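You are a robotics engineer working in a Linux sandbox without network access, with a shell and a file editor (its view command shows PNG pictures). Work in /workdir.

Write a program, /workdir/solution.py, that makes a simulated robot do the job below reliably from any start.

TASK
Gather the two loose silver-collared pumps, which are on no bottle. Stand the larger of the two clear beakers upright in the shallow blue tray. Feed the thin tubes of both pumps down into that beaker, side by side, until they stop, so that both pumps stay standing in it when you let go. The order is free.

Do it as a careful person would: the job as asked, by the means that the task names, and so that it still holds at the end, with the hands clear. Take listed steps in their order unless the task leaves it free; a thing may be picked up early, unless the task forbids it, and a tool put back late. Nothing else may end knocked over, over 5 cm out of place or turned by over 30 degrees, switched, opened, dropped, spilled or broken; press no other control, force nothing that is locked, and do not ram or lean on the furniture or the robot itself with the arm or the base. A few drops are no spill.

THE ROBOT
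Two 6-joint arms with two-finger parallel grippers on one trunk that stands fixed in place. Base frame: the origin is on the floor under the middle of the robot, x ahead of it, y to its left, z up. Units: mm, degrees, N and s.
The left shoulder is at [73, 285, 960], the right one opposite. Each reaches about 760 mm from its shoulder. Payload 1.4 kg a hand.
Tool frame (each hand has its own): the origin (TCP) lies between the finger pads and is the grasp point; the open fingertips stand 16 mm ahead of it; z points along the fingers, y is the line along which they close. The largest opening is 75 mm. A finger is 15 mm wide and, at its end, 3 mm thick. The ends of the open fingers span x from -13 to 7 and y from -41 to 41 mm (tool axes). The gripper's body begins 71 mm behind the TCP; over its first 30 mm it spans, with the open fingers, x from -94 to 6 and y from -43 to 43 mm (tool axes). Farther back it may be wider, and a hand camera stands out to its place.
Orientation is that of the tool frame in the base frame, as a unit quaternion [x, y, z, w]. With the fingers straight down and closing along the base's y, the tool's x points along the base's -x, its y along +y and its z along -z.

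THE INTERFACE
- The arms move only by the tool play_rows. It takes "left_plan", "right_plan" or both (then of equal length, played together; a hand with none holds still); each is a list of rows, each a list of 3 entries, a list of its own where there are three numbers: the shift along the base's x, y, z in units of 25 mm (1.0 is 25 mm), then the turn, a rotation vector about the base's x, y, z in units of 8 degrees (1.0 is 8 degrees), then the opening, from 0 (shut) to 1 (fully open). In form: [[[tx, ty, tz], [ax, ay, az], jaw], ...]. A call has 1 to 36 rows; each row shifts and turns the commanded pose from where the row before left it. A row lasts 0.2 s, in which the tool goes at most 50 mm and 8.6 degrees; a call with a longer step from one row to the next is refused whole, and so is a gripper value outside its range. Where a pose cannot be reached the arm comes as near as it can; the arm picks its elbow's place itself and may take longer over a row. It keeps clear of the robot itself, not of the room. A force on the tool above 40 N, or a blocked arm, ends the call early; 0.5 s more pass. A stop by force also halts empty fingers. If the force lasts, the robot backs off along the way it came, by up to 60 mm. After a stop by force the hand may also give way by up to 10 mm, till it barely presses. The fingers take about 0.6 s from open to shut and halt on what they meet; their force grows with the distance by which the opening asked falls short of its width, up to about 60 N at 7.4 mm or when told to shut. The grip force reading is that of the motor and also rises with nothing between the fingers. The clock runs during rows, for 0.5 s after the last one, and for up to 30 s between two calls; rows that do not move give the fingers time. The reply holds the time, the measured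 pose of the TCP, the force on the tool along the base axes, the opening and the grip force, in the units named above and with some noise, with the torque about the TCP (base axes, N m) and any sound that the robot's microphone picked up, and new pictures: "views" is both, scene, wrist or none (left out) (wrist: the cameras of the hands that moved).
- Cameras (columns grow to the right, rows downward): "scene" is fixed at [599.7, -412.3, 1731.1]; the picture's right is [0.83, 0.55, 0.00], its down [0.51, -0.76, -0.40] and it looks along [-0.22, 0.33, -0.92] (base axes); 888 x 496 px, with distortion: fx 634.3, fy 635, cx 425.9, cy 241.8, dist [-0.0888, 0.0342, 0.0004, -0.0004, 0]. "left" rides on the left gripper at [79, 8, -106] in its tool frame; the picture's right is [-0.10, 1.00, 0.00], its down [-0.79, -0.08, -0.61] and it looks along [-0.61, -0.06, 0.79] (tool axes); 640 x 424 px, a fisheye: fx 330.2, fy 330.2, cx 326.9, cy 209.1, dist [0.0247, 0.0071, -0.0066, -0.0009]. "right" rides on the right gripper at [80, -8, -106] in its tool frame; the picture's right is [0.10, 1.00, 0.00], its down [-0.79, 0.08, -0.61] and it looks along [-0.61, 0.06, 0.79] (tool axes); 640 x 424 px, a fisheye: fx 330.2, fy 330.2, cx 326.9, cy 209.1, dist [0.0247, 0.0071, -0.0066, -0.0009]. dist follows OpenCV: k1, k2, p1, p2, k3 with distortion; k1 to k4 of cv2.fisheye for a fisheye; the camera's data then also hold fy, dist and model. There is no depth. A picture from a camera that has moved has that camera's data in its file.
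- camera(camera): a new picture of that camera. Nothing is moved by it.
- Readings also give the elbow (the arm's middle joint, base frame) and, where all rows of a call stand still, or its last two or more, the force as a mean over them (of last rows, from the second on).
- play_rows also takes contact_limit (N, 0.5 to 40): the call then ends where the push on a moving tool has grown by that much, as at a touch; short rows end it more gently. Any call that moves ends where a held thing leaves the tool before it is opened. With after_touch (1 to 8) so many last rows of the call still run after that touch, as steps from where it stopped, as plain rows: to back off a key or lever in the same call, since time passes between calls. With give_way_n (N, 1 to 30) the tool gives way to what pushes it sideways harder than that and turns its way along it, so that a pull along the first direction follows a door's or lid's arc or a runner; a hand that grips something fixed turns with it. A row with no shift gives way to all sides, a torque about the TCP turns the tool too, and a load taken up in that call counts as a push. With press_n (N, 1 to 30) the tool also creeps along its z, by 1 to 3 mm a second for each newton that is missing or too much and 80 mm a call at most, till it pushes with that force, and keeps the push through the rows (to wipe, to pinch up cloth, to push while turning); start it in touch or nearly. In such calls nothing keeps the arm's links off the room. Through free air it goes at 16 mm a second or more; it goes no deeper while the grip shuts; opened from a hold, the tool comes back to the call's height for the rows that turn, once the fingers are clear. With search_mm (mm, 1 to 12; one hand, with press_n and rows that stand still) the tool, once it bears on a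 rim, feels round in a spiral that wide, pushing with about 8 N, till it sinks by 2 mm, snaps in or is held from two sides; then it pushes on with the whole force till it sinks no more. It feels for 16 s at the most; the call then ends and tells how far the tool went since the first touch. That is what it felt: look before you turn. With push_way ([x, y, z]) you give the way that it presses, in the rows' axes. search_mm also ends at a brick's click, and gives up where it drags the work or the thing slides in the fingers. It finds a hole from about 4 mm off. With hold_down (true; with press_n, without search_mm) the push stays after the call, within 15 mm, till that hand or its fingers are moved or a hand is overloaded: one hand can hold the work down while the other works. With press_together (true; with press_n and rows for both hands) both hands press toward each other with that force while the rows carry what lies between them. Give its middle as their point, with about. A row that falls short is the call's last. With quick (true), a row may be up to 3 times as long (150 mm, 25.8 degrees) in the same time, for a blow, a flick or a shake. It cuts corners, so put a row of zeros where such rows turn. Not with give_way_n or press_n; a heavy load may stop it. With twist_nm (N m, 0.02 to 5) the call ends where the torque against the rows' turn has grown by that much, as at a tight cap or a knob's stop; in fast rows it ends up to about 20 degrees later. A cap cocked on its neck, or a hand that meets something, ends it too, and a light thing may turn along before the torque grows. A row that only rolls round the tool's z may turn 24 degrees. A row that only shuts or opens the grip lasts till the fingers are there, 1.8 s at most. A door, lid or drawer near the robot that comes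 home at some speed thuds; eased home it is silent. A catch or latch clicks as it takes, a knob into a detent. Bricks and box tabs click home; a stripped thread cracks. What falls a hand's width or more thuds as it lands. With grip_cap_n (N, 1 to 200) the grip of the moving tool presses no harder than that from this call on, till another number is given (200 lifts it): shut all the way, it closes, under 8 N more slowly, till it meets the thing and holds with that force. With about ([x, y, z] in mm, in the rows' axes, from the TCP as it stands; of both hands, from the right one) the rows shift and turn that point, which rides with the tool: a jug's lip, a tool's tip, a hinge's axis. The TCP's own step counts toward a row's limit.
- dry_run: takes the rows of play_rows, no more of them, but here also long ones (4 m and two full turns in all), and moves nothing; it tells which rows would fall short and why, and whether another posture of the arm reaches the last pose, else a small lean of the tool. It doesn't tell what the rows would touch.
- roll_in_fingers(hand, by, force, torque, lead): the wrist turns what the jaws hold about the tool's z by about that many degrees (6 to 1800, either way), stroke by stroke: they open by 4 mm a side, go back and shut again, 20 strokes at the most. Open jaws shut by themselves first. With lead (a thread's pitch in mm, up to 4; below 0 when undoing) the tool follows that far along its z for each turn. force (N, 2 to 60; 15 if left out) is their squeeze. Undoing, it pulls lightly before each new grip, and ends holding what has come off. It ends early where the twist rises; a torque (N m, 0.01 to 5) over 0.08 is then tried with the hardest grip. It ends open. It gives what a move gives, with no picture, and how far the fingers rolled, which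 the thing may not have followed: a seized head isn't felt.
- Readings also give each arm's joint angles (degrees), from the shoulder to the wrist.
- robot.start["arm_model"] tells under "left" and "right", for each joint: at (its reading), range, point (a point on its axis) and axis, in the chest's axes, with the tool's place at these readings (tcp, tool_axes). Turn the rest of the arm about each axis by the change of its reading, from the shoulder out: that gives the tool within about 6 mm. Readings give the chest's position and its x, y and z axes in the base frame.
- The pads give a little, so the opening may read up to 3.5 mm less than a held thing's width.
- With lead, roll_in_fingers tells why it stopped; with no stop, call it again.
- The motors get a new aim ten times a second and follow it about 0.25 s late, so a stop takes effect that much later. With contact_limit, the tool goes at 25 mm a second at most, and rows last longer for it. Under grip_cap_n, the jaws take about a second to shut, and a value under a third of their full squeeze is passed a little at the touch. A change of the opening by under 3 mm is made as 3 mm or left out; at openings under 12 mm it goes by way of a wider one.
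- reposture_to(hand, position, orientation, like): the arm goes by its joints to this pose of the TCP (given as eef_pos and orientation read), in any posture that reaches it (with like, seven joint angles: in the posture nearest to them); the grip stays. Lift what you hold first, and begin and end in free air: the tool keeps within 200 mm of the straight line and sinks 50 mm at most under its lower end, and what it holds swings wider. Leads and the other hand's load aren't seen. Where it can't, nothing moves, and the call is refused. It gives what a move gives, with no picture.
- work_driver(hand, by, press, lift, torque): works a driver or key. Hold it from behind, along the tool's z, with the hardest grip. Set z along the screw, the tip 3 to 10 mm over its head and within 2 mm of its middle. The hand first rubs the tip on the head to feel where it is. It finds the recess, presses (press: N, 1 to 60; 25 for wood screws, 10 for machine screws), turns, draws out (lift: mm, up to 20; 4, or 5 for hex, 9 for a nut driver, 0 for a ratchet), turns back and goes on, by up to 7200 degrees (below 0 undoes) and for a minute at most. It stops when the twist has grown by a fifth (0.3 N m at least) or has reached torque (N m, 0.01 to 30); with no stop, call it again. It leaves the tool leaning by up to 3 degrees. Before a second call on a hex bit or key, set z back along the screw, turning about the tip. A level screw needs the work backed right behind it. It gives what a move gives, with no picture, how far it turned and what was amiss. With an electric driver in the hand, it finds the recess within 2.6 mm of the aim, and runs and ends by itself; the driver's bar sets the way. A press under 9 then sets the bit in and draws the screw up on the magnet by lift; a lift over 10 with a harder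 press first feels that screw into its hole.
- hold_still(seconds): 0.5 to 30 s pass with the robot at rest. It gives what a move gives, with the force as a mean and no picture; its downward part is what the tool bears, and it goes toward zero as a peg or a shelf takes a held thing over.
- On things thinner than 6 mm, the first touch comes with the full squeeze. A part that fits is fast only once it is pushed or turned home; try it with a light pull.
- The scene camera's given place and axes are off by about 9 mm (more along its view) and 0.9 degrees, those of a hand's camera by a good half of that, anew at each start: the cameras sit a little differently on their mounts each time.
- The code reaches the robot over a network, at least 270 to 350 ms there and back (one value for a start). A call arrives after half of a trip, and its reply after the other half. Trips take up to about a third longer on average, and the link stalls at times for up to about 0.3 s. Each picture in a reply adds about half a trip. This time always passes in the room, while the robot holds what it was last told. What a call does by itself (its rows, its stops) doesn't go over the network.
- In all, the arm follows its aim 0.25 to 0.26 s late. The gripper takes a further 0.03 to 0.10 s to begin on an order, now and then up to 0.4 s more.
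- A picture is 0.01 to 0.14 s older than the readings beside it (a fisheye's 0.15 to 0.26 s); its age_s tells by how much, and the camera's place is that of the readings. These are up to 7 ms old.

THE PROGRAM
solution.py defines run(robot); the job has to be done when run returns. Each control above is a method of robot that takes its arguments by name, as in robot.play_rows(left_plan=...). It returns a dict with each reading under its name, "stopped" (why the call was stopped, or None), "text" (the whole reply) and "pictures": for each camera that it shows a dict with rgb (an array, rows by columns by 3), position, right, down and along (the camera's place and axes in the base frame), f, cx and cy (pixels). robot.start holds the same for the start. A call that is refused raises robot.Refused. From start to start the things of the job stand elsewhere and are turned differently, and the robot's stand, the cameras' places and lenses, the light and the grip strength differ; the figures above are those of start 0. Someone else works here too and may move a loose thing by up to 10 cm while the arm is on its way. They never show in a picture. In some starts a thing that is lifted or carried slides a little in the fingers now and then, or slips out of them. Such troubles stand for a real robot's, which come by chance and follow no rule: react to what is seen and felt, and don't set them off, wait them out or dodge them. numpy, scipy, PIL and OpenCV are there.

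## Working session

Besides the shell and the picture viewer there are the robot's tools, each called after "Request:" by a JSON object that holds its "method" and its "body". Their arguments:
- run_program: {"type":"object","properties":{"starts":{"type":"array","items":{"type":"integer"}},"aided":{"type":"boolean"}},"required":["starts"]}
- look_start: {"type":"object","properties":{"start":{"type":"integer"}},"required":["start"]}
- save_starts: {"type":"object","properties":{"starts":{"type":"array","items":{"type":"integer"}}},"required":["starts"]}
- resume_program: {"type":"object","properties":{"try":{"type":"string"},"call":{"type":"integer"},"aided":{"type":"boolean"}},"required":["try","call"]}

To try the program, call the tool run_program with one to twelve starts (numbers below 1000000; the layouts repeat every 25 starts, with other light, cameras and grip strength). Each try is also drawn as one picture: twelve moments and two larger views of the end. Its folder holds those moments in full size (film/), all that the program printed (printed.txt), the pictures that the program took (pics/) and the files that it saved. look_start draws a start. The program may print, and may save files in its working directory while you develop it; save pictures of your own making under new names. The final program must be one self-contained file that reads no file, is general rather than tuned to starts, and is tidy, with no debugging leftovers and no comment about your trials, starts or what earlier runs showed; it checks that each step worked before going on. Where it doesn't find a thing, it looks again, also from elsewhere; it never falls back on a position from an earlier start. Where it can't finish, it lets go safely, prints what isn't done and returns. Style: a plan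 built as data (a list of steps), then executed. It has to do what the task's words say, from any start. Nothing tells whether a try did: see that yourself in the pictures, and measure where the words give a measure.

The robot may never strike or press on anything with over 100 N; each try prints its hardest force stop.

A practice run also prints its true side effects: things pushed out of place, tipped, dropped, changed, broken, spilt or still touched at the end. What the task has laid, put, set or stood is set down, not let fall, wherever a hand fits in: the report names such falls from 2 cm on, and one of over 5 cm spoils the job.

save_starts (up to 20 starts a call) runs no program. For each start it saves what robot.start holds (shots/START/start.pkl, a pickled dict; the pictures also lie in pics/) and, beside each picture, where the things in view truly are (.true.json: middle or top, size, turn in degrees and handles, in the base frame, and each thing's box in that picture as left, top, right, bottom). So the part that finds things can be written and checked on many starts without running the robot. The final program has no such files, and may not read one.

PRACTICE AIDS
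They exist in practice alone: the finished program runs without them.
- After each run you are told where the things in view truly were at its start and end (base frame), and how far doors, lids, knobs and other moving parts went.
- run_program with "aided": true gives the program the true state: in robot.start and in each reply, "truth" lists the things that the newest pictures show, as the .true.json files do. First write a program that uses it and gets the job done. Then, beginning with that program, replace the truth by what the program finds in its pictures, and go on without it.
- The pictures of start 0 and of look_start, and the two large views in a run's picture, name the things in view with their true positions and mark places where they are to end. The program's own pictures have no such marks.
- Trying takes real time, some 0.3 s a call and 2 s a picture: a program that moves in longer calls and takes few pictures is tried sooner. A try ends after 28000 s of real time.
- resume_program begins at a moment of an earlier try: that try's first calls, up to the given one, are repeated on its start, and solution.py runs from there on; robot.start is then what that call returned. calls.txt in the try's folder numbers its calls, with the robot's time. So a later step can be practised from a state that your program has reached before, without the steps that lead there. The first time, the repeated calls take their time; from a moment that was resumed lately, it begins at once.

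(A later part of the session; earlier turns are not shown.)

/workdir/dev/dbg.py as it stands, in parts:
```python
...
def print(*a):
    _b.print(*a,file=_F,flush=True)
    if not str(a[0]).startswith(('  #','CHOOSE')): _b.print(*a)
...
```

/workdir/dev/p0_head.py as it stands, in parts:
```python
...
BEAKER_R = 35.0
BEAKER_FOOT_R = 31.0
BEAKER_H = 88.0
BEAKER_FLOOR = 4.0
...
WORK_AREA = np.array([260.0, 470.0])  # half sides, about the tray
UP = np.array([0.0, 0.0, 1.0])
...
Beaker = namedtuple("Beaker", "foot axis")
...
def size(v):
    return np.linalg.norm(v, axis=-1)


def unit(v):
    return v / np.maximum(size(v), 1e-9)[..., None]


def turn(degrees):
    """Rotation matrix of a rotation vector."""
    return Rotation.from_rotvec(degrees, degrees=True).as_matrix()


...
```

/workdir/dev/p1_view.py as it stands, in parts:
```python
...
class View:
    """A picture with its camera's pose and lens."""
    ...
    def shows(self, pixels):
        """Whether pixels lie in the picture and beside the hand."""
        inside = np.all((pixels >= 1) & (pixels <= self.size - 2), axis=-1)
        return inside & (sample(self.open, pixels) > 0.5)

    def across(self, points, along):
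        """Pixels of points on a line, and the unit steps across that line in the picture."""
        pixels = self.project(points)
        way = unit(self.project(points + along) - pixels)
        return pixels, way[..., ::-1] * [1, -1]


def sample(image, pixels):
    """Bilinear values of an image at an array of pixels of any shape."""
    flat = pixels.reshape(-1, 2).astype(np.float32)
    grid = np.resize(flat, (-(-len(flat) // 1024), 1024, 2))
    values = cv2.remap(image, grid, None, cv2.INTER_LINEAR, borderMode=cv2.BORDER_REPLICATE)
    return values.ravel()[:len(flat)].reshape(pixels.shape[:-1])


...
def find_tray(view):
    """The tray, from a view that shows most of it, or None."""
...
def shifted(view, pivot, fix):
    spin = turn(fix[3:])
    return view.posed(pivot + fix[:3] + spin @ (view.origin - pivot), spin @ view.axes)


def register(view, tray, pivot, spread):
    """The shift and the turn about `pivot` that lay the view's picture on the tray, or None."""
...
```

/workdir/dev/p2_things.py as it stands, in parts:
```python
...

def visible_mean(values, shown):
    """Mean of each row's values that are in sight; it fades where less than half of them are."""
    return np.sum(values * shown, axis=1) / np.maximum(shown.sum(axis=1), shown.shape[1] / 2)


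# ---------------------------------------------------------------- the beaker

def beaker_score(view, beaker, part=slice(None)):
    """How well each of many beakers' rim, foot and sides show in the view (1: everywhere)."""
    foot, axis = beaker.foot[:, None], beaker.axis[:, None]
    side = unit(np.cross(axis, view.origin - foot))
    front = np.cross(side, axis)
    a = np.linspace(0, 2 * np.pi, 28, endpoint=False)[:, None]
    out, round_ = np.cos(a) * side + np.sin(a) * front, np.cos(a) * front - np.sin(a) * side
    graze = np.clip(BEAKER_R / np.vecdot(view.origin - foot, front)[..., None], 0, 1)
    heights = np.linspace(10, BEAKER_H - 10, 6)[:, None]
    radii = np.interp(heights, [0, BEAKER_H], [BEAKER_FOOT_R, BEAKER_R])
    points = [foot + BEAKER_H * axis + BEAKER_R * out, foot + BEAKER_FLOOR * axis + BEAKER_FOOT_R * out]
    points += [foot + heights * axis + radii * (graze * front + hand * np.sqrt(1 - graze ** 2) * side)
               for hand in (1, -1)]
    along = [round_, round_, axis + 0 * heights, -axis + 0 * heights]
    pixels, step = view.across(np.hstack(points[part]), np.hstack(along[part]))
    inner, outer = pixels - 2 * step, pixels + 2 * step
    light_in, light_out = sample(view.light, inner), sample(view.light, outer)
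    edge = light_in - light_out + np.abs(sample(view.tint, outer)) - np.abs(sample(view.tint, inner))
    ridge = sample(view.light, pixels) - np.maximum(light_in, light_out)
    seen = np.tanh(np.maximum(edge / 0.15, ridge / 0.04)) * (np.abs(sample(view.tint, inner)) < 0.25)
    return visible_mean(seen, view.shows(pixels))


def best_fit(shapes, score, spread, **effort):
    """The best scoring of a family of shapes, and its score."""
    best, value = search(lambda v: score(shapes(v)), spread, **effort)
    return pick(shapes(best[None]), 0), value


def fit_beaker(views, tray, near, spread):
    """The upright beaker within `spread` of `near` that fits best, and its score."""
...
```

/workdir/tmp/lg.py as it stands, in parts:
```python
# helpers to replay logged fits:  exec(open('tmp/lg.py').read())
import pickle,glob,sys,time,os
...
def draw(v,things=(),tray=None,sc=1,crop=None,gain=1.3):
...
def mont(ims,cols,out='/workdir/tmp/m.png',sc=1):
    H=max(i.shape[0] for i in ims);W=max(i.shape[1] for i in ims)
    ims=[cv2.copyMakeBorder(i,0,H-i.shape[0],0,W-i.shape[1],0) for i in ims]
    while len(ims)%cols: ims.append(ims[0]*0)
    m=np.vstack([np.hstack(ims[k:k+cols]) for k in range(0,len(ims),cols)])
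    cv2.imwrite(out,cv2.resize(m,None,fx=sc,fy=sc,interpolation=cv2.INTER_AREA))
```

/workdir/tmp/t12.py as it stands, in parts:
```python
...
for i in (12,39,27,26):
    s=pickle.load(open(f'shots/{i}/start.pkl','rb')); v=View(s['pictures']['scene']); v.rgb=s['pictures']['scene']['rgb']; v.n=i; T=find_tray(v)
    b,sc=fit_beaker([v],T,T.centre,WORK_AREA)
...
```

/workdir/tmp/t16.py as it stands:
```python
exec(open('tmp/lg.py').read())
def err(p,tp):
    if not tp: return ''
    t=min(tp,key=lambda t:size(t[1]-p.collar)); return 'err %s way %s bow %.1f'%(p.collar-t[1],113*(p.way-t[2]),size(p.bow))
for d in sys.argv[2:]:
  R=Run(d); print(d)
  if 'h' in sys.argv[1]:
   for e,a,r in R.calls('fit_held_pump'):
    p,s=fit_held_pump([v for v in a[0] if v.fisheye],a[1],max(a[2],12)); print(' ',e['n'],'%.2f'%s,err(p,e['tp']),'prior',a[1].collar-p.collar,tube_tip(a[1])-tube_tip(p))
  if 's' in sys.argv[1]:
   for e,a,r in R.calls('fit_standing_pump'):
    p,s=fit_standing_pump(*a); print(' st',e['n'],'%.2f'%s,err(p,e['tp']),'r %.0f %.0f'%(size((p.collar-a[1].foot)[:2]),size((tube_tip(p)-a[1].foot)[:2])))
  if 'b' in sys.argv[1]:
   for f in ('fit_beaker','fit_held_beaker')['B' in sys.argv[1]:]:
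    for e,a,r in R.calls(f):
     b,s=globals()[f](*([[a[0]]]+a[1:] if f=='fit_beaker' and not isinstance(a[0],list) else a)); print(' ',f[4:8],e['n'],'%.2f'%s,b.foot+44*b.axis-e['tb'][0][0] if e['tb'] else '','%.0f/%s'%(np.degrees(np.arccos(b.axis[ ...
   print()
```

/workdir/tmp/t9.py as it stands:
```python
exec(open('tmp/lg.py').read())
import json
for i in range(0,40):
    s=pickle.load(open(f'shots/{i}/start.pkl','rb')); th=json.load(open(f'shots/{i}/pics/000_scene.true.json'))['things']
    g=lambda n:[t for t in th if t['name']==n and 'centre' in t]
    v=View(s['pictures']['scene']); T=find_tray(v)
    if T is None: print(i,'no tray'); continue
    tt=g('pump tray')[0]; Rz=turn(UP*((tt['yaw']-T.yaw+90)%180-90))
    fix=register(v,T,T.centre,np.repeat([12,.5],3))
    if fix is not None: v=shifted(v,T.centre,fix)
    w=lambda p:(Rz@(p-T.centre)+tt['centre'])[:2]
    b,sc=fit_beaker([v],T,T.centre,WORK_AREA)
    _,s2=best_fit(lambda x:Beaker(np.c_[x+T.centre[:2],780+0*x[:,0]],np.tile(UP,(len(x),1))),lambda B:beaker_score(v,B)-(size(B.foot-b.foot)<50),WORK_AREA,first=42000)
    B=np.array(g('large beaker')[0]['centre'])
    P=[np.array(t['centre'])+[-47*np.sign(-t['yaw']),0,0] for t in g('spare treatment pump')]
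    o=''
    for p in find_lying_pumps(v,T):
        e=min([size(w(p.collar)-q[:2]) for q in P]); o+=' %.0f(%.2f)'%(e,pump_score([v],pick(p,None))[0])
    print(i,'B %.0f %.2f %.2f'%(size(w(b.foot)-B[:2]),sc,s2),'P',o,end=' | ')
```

View /workdir/tmp/m.png

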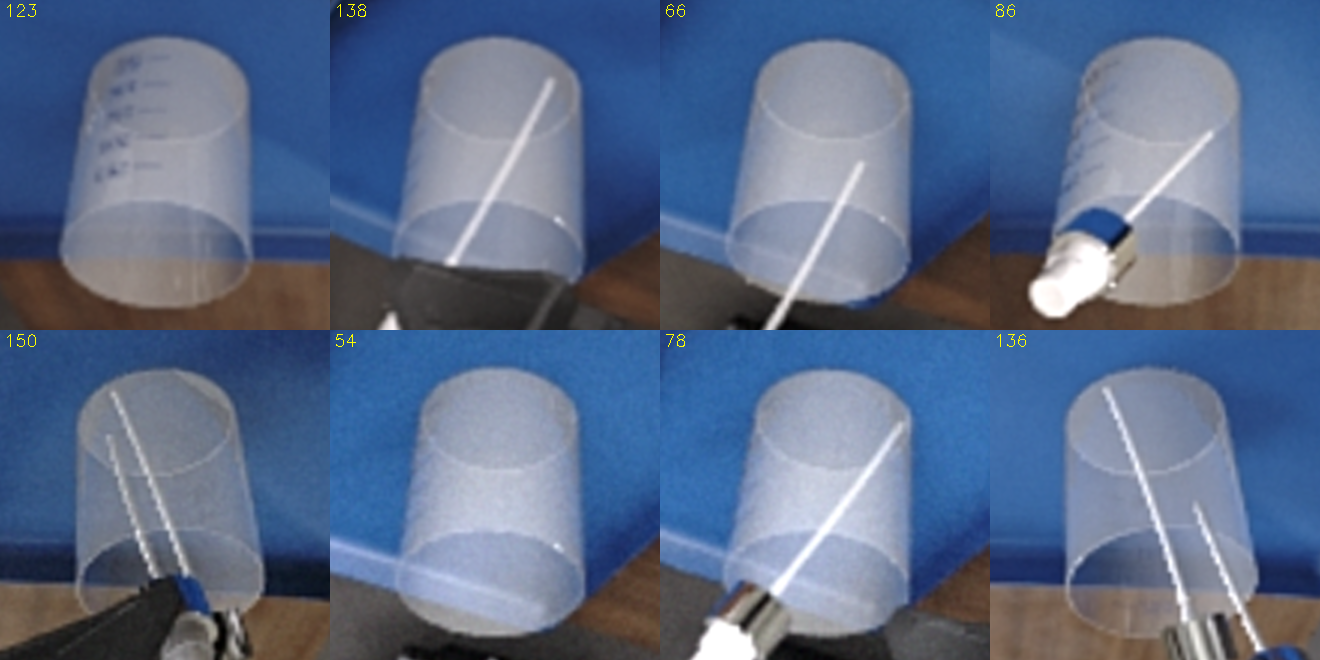

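```bash
cd /workdir; python3 - <<'E'
import re
p='dev/p2_things.py'; s=open(p).read()
a=s.index('def visible_mean'); b=s.index('# ---------------------------------------------------------------- the beaker')
s=s[:a]+'''def visible_mean(values, shown, weights=1.0):
    """Mean of each row's values that are in sight; it fades as more of them are hidden."""
    return np.sum(values * shown * weights, axis=1) / np.sum((0.65 * shown + 0.35) * weights, axis=1)


'''+s[b:]
a=s.index('def beaker_score'); b=s.index('def best_fit')
s=s[:a]+'''def beaker_score(view, beaker, part=slice(None)):
    """How well each of many beakers' rim, floor and sides show in the view (1: everywhere)."""
    foot, axis = beaker.foot[:, None], beaker.axis[:, None]
    slant = np.cross(axis, unit(view.origin - foot - BEAKER_H / 2 * axis))
    side = unit(slant)
    front = np.cross(side, axis)
    a = np.linspace(0, 2 * np.pi, 28, endpoint=False)[:, None]
    out, around = np.cos(a) * side + np.sin(a) * front, np.cos(a) * front - np.sin(a) * side
    graze = np.clip(BEAKER_R / np.vecdot(view.origin - foot, front)[..., None], 0, 1)
    heights = np.linspace(6, BEAKER_H - 6, 12)[:, None]
    radii = np.interp(heights, [0, BEAKER_H], [BEAKER_R - 1.4, BEAKER_R + 0.3])
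    lines = [(foot + BEAKER_H * axis + BEAKER_R * out, around, 1),
             (foot + BEAKER_FLOOR * axis + BEAKER_FOOT_R * out, around, 1)]
    lines += [(foot + heights * axis + radii * (graze * front + hand * np.sqrt(1 - graze ** 2) * side),
               -hand * axis + 0 * heights, size(slant)) for hand in (1, -1)]
    points, along, weights = map(np.hstack, zip(*[(p, way, w * np.ones(p.shape[:2])) for p, way, w in lines[part]]))
    pixels, step = view.across(points, along)
    inner, outer = pixels - 2 * step, pixels + 2 * step
    light_in, light_out = sample(view.light, inner), sample(view.light, outer)
    edge = light_in - light_out + np.abs(sample(view.tint, outer)) - np.abs(sample(view.tint, inner))
    ridge = sample(view.light, pixels) - np.maximum(light_in, light_out)
    seen = np.tanh(np.maximum(edge / 0.15, ridge / 0.04)) * (np.abs(sample(view.tint, inner)) < 0.25)
    return visible_mean(seen, view.shows(pixels), weights)


'''+s[b:]
open(p,'w').write(s)
E
(python3 tmp/t9.py > tmp/o9.txt &) ; python3 tmp/t16.py b runs/006_start0 runs/007_start1 runs/007_start2; sleep 45; cat tmp/o9.txt
```

```text
runs/006_start0
  beak 5 0.94 [1.5 2.2 0. ] ;  beak 7 0.82 [0.1 1.6 0. ] ;  beak 15 0.18 [61.8 29.6  0. ] ;  beak 20 0.92 [1.7 1.5 0. ] ;  beak 22 0.84 [0.8 1.1 0. ] ;  beak 29 0.77 [0.5 1.  0. ] ;  beak 34 0.92 [1.9 1.6 0. ] ;  beak 36 0.86 [1.2 1.7 0. ] ;  beak 43 0.82 [0.4 1.3 0. ] ;  beak 48 0.92 [2.  1.6 0. ] ;  beak 50 0.84 [0.9 1.4 0. ] ;  beak 57 0.81 [0.4 1.4 0. ] ;  beak 62 0.92 [1.9 1.5 0. ] ;  beak 64 0.89 [1.  1.5 0. ] ;  beak 72 0.80 [0.4 1.1 0. ] ;  beak 77 0.92 [1.9 1.6 0. ] ;  beak 79 0.87 [0.7 1.5 0. ] ;  beak 82 0.83 [0.2 1.4 0. ] ;  beak 103 0.82 [1.2 0.9 0. ] ;  beak 153 0.79 [1. 1. 0.] ;  held 91 0.82 [-2.3  1.6  3.3] 2/2;  held 94 0.79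 [-1.8 -1.2  3.4] 2/2;  held 97 0.75 [-0.1 -0.1  1. ] 2/3;
runs/007_start1
  beak 5 0.94 [0.1 3.  0. ] ;  beak 7 0.89 [-0.9  1.5  0. ] ;  beak 11 0.10 [100.    0.9   0. ] ;  beak 16 0.94 [0.4 3.3 0. ] ;  beak 18 0.92 [-0.7  2.9  0. ] ;  beak 20 0.87 [-1.   2.6  0. ] ;  beak 41 0.80 [1.8 0.3 0. ] ;  beak 92 0.76 [ 2.1 -1.5  0. ] ;  beak 118 0.76 [ 2.1 -1.8  0. ] ;  beak 171 0.73 [ 0.1 -3.6  0. ] ;  held 26 0.66 [ 0.8  2.3 -1.7] 3/3;  held 28 0.77 [-2.4 -1.2  1.1] 2/2;  held 31 0.59 [ 0.5 -1.6  0.6] 3/4;
runs/007_start2
  beak 5 0.93 [1.1 1.5 0. ] ;  beak 7 0.82 [-1.1  1.6  0. ] ;  beak 9 0.76 [-0.3  1.2  0. ] ;  beak 38 0.80 [ 1.2 -0.1  0. ] ;  beak 86 0.77 [0.4 0.8 0. ] ;  beak 109 0.76 [0.3 0.8 0. ] ;  beak 160 0.81 [ 0.9 -1.   0. ] ;  held 18 0.54 [ 1.7  0.9 -2.7] 6/2;  held 21 0.47 [-3.3 -2.2 -3.3] 6/6;  held 27 0.57 [ 4.4  0.7 -0.2] 2/5;
```

```bash
cd /workdir; sleep 40; cat tmp/o9.txt
```

```text
0 B 3 0.94 0.58 P  2(0.95) 2(0.81) | 1 B 3 0.93 0.70 P  2(0.93) 1(0.82) | 2 B 2 0.94 0.67 P  2(0.93) 1(0.92) | 3 B 1 0.93 0.55 P  0(0.91) 1(0.89) | 4 B 2 0.84 0.58 P  1(0.90) 2(0.79) | 5 B 3 0.95 0.53 P  2(0.93) 2(0.67) | 6 B 2 0.91 0.55 P  0(0.94) 1(0.91) | 7 B 2 0.95 0.62 P  1(0.91) 0(0.88) | 8 B 1 0.96 0.48 P  1(0.95) 1(0.92) | 9 B 2 0.91 0.48 P  0(0.90) 0(0.89) | 10 B 3 0.97 0.60 P  2(0.92) 2(0.89) | 11 B 1 0.94 0.63 P  0(0.89) 1(0.86) | 12 B 2 0.63 0.63 P  3(0.88) 2(0.82) | 13 B 2 0.96 0.61 P  2(0.94) 1(0.83) | 14 B 3 0.92 0.62 P  1(0.93) | 15 B 2 0.95 0.57 P  1(0.91) 3(0.66) | 16 B 3 0.94 0.60 P  1(0.91) 1(0.85) | 17 B 0 0.93 0.51 P  1(0.94) 2(0.82) | 18 B 1 0.89 0.54 P  0(0.91) 1(0.89) | 19 B 2 0.86 0.62 P  1(0.89) 1(0.88) | 20 no tray
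21 B 5 0.84 0.62 P  5(0.92) 4(0.88) | 22 B 4 0.96 0.55 P  3(0.94) 2(0.80) | 23 B 1 0.94 0.59 P  1(0.87) 3(0.79) | 24 B 3 0.94 0.59 P  2(0.90) 1(0.88) | 25 B 2 0.95 0.55 P  1(0.93) 0(0.81) | 26 B 2 0.96 0.64 P  1(0.91) 0(0.77) | 27 B 1 0.72 0.49 P  2(0.90) 1(0.84) | 28 B 1 0.93 0.52 P  1(0.94) 0(0.93) | 29 B 1 0.85 0.48 P  1(0.96) 1(0.88) | 30 B 3 0.72 0.54 P  2(0.96) 2(0.85) | 31 B 2 0.90 0.53 P  1(0.92) 0(0.89) | 32 B 1 0.96 0.58 P  1(0.94) 1(0.89) | 33 B 1 0.87 0.45 P  1(0.93) 1(0.89) | 34 B 1 0.93 0.54 P  1(0.91) 1(0.89) | 35 B 1 0.89 0.54 P  1(0.96) 2(0.91) | 36 B 1 0.95 0.48 P  0(0.92) 1(0.84) | 37 B 1 0.71 0.48 P  3(0.90) 2(0.89) | 38 B 1 0.94 0.59 P  1(0.91) 1(0.88) | 39 B 2 0.96 0.63 P  0(0.93) 0(0.87) | 
```

```bash
cd /workdir; cat > tmp/t19.py <<'E'
exec(open('tmp/lg.py').read())
ims=[]
for i in map(int,sys.argv[1:]):
    s=pickle.load(open(f'shots/{i}/start.pkl','rb'))
    v=View(s['pictures']['scene']); v.rgb=s['pictures']['scene']['rgb']; v.n=i; T=find_tray(v); th=[]
    if T is not None:
        fix=register(v,T,T.centre,np.repeat([12,.5],3))
        if fix is not None: v=shifted(v,T.centre,fix)
        b,sc=fit_beaker([v],T,T.centre,WORK_AREA)
        b2,s2=best_fit(lambda x:Beaker(np.c_[x+T.centre[:2],780+0*x[:,0]],np.tile(UP,(len(x),1))),lambda B:beaker_score(v,B)-(size(B.foot-b.foot)<50),WORK_AREA,first=42000)
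        th=[b,b2]; print(i,b.foot-T.centre,'%.2f'%sc,b2.foot-T.centre,'%.2f'%s2)
    ims.append(draw(v,th,T))
mont(ims,2,sc=.85)
E
python3 tmp/t19.py 12 27 30 20 1 2
```

```text
12 [   7.5 -219.5   -4. ] 0.63 [210.9 140.6  -4. ] 0.63
27 [  18.7 -251.7   -4. ] 0.72 [161.2  -7.   -4. ] 0.49
30 [ -20.7 -250.5   -4. ] 0.72 [160.3 -29.7  -4. ] 0.54
1 [  47.9 -270.7   -4. ] 0.93 [262.1 436.2  -4. ] 0.70
2 [  21.4 -251.2   -4. ] 0.94 [260.  440.8  -4. ] 0.67
```

View /workdir/tmp/m.png

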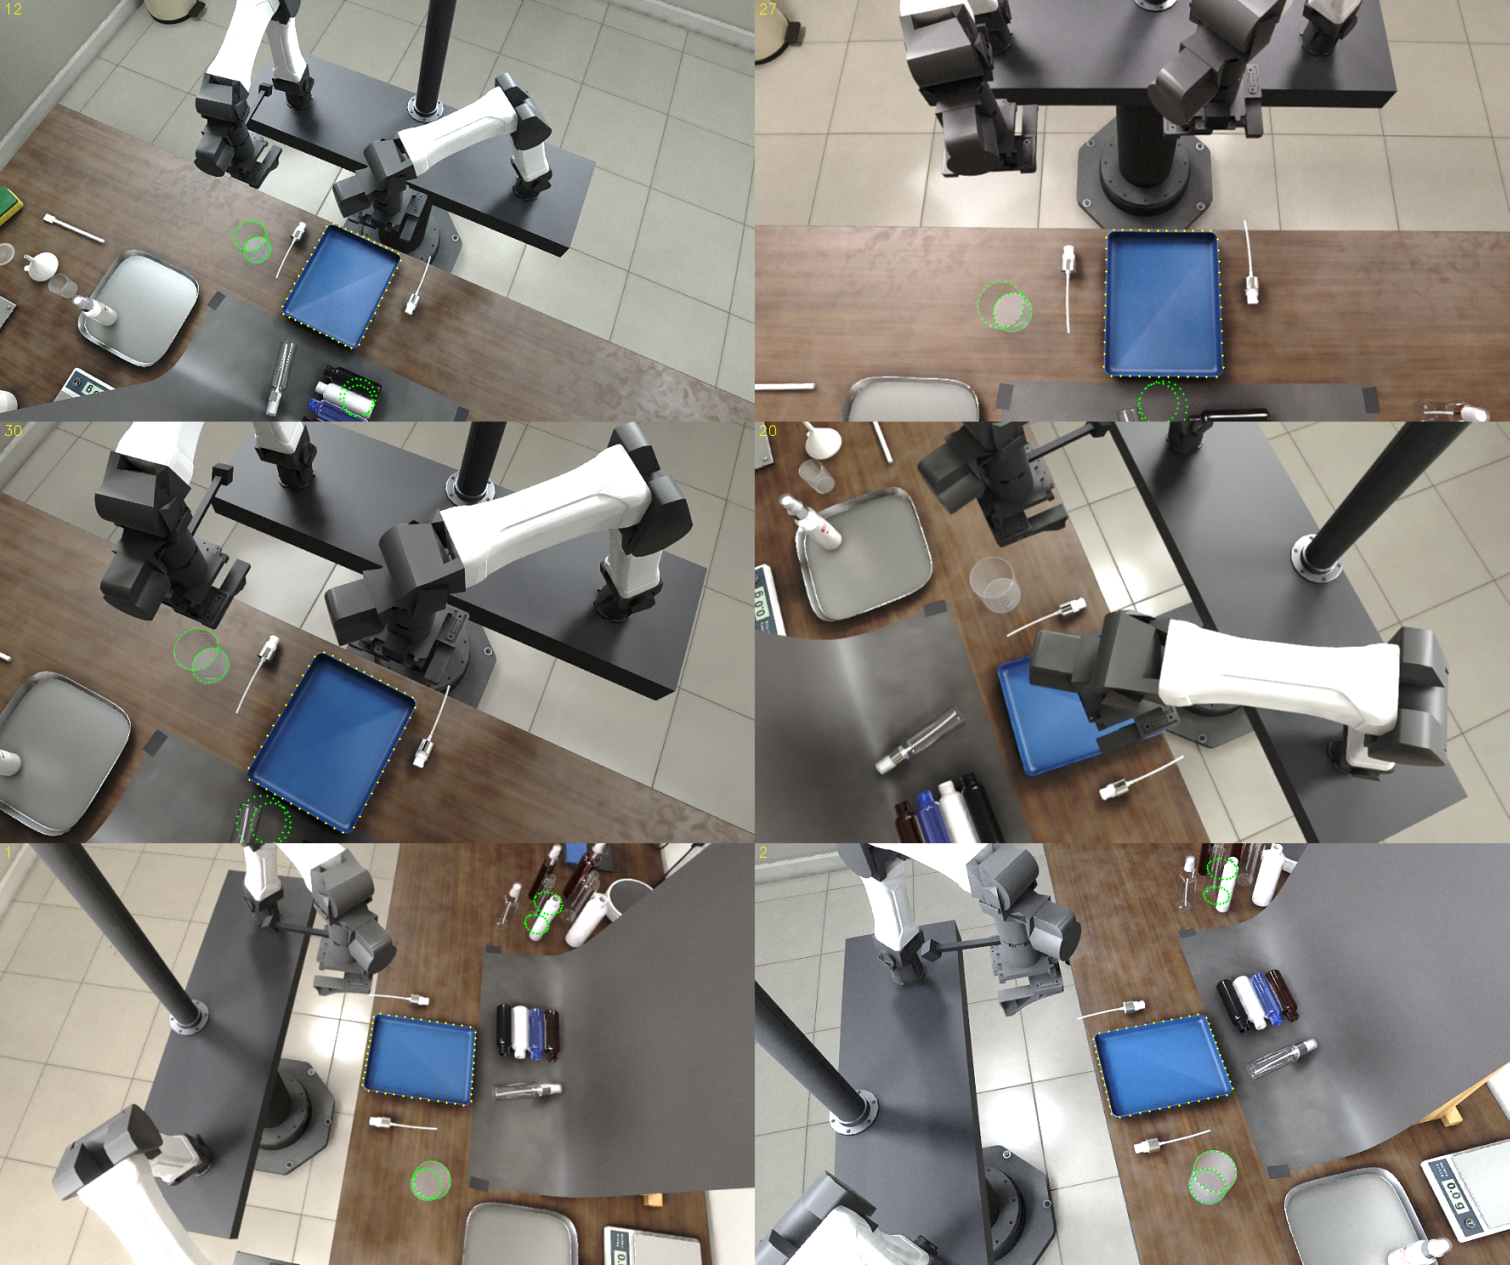

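```bash
cd /workdir; cat > tmp/t20.py <<'E'
src=open('tmp/lg.py').read()
exec(src)
import json,inspect
base=open('dev/p2_things.py').read(); a=base.index('def beaker_score'); b=base.index('def best_fit'); fn=base[a:b]
V={'a':fn.replace('edge / 0.15','edge / 0.08'),
 'b':fn.replace('edge / 0.15','edge / 0.1').replace('    return visible_mean','    seen *= np.abs(light_in-np.median(light_in,axis=1,keepdims=True))<0.3\n    return visible_mean'),
 }
F={}
for k,c in V.items():
    g=dict(globals()); exec(c,g); F[k]=g['beaker_score']
res={k:[] for k in V}
for i in map(int,sys.argv[1:]):
    s=pickle.load(open(f'shots/{i}/start.pkl','rb')); th=json.load(open(f'shots/{i}/pics/000_scene.true.json'))['things']
    g=lambda n:[t for t in th if t['name']==n and 'centre' in t]
    v=View(s['pictures']['scene']); T=find_tray(v)
    tt=g('pump tray')[0]; Rz=turn(UP*((tt['yaw']-T.yaw+90)%180-90))
    fix=register(v,T,T.centre,np.repeat([12,.5],3))
    if fix is not None: v=shifted(v,T.centre,fix)
    B=Rz.T@(np.array(g('large beaker')[0]['centre'])-tt['centre'])+T.centre; B[2]=780
    sh=lambda c:(lambda x:Beaker(np.c_[x+c[:2],780+0*x[:,0]],np.tile(UP,(len(x),1))))
    for k,f in F.items():
        _,s1=best_fit(sh(B),lambda b:f(v,b),[8,8],first=1000)
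        _,s2=best_fit(sh(T.centre),lambda b:f(v,b)-(size(b.foot-B)<50),WORK_AREA,first=30000)
        res[k].append('%d:%.2f/%.2f'%(i,s1,s2))
for k in res: print(k,*res[k])
E
python3 tmp/t20.py 12 27 30 37 1 2 4 > tmp/o1.txt & python3 tmp/t20.py 19 21 26 29 39 11 7; wait; cat tmp/o1.txt
```

```text
a 19:0.89/0.68 21:0.83/0.68 26:0.99/0.72 29:0.88/0.54 39:0.98/0.72 11:0.96/0.68 7:0.97/0.68
b 19:0.80/0.59 21:0.75/0.59 26:0.93/0.66 29:0.81/0.44 39:0.84/0.58 11:0.86/0.60 7:0.85/0.60
a 12:0.74/0.70 27:0.80/0.61 30:0.83/0.66 37:0.80/0.60 1:0.95/0.77 2:0.96/0.74 4:0.90/0.66
b 12:0.70/0.49 27:0.78/0.50 30:0.80/0.49 37:0.77/0.49 1:0.94/0.58 2:0.95/0.50 4:0.77/0.53
```

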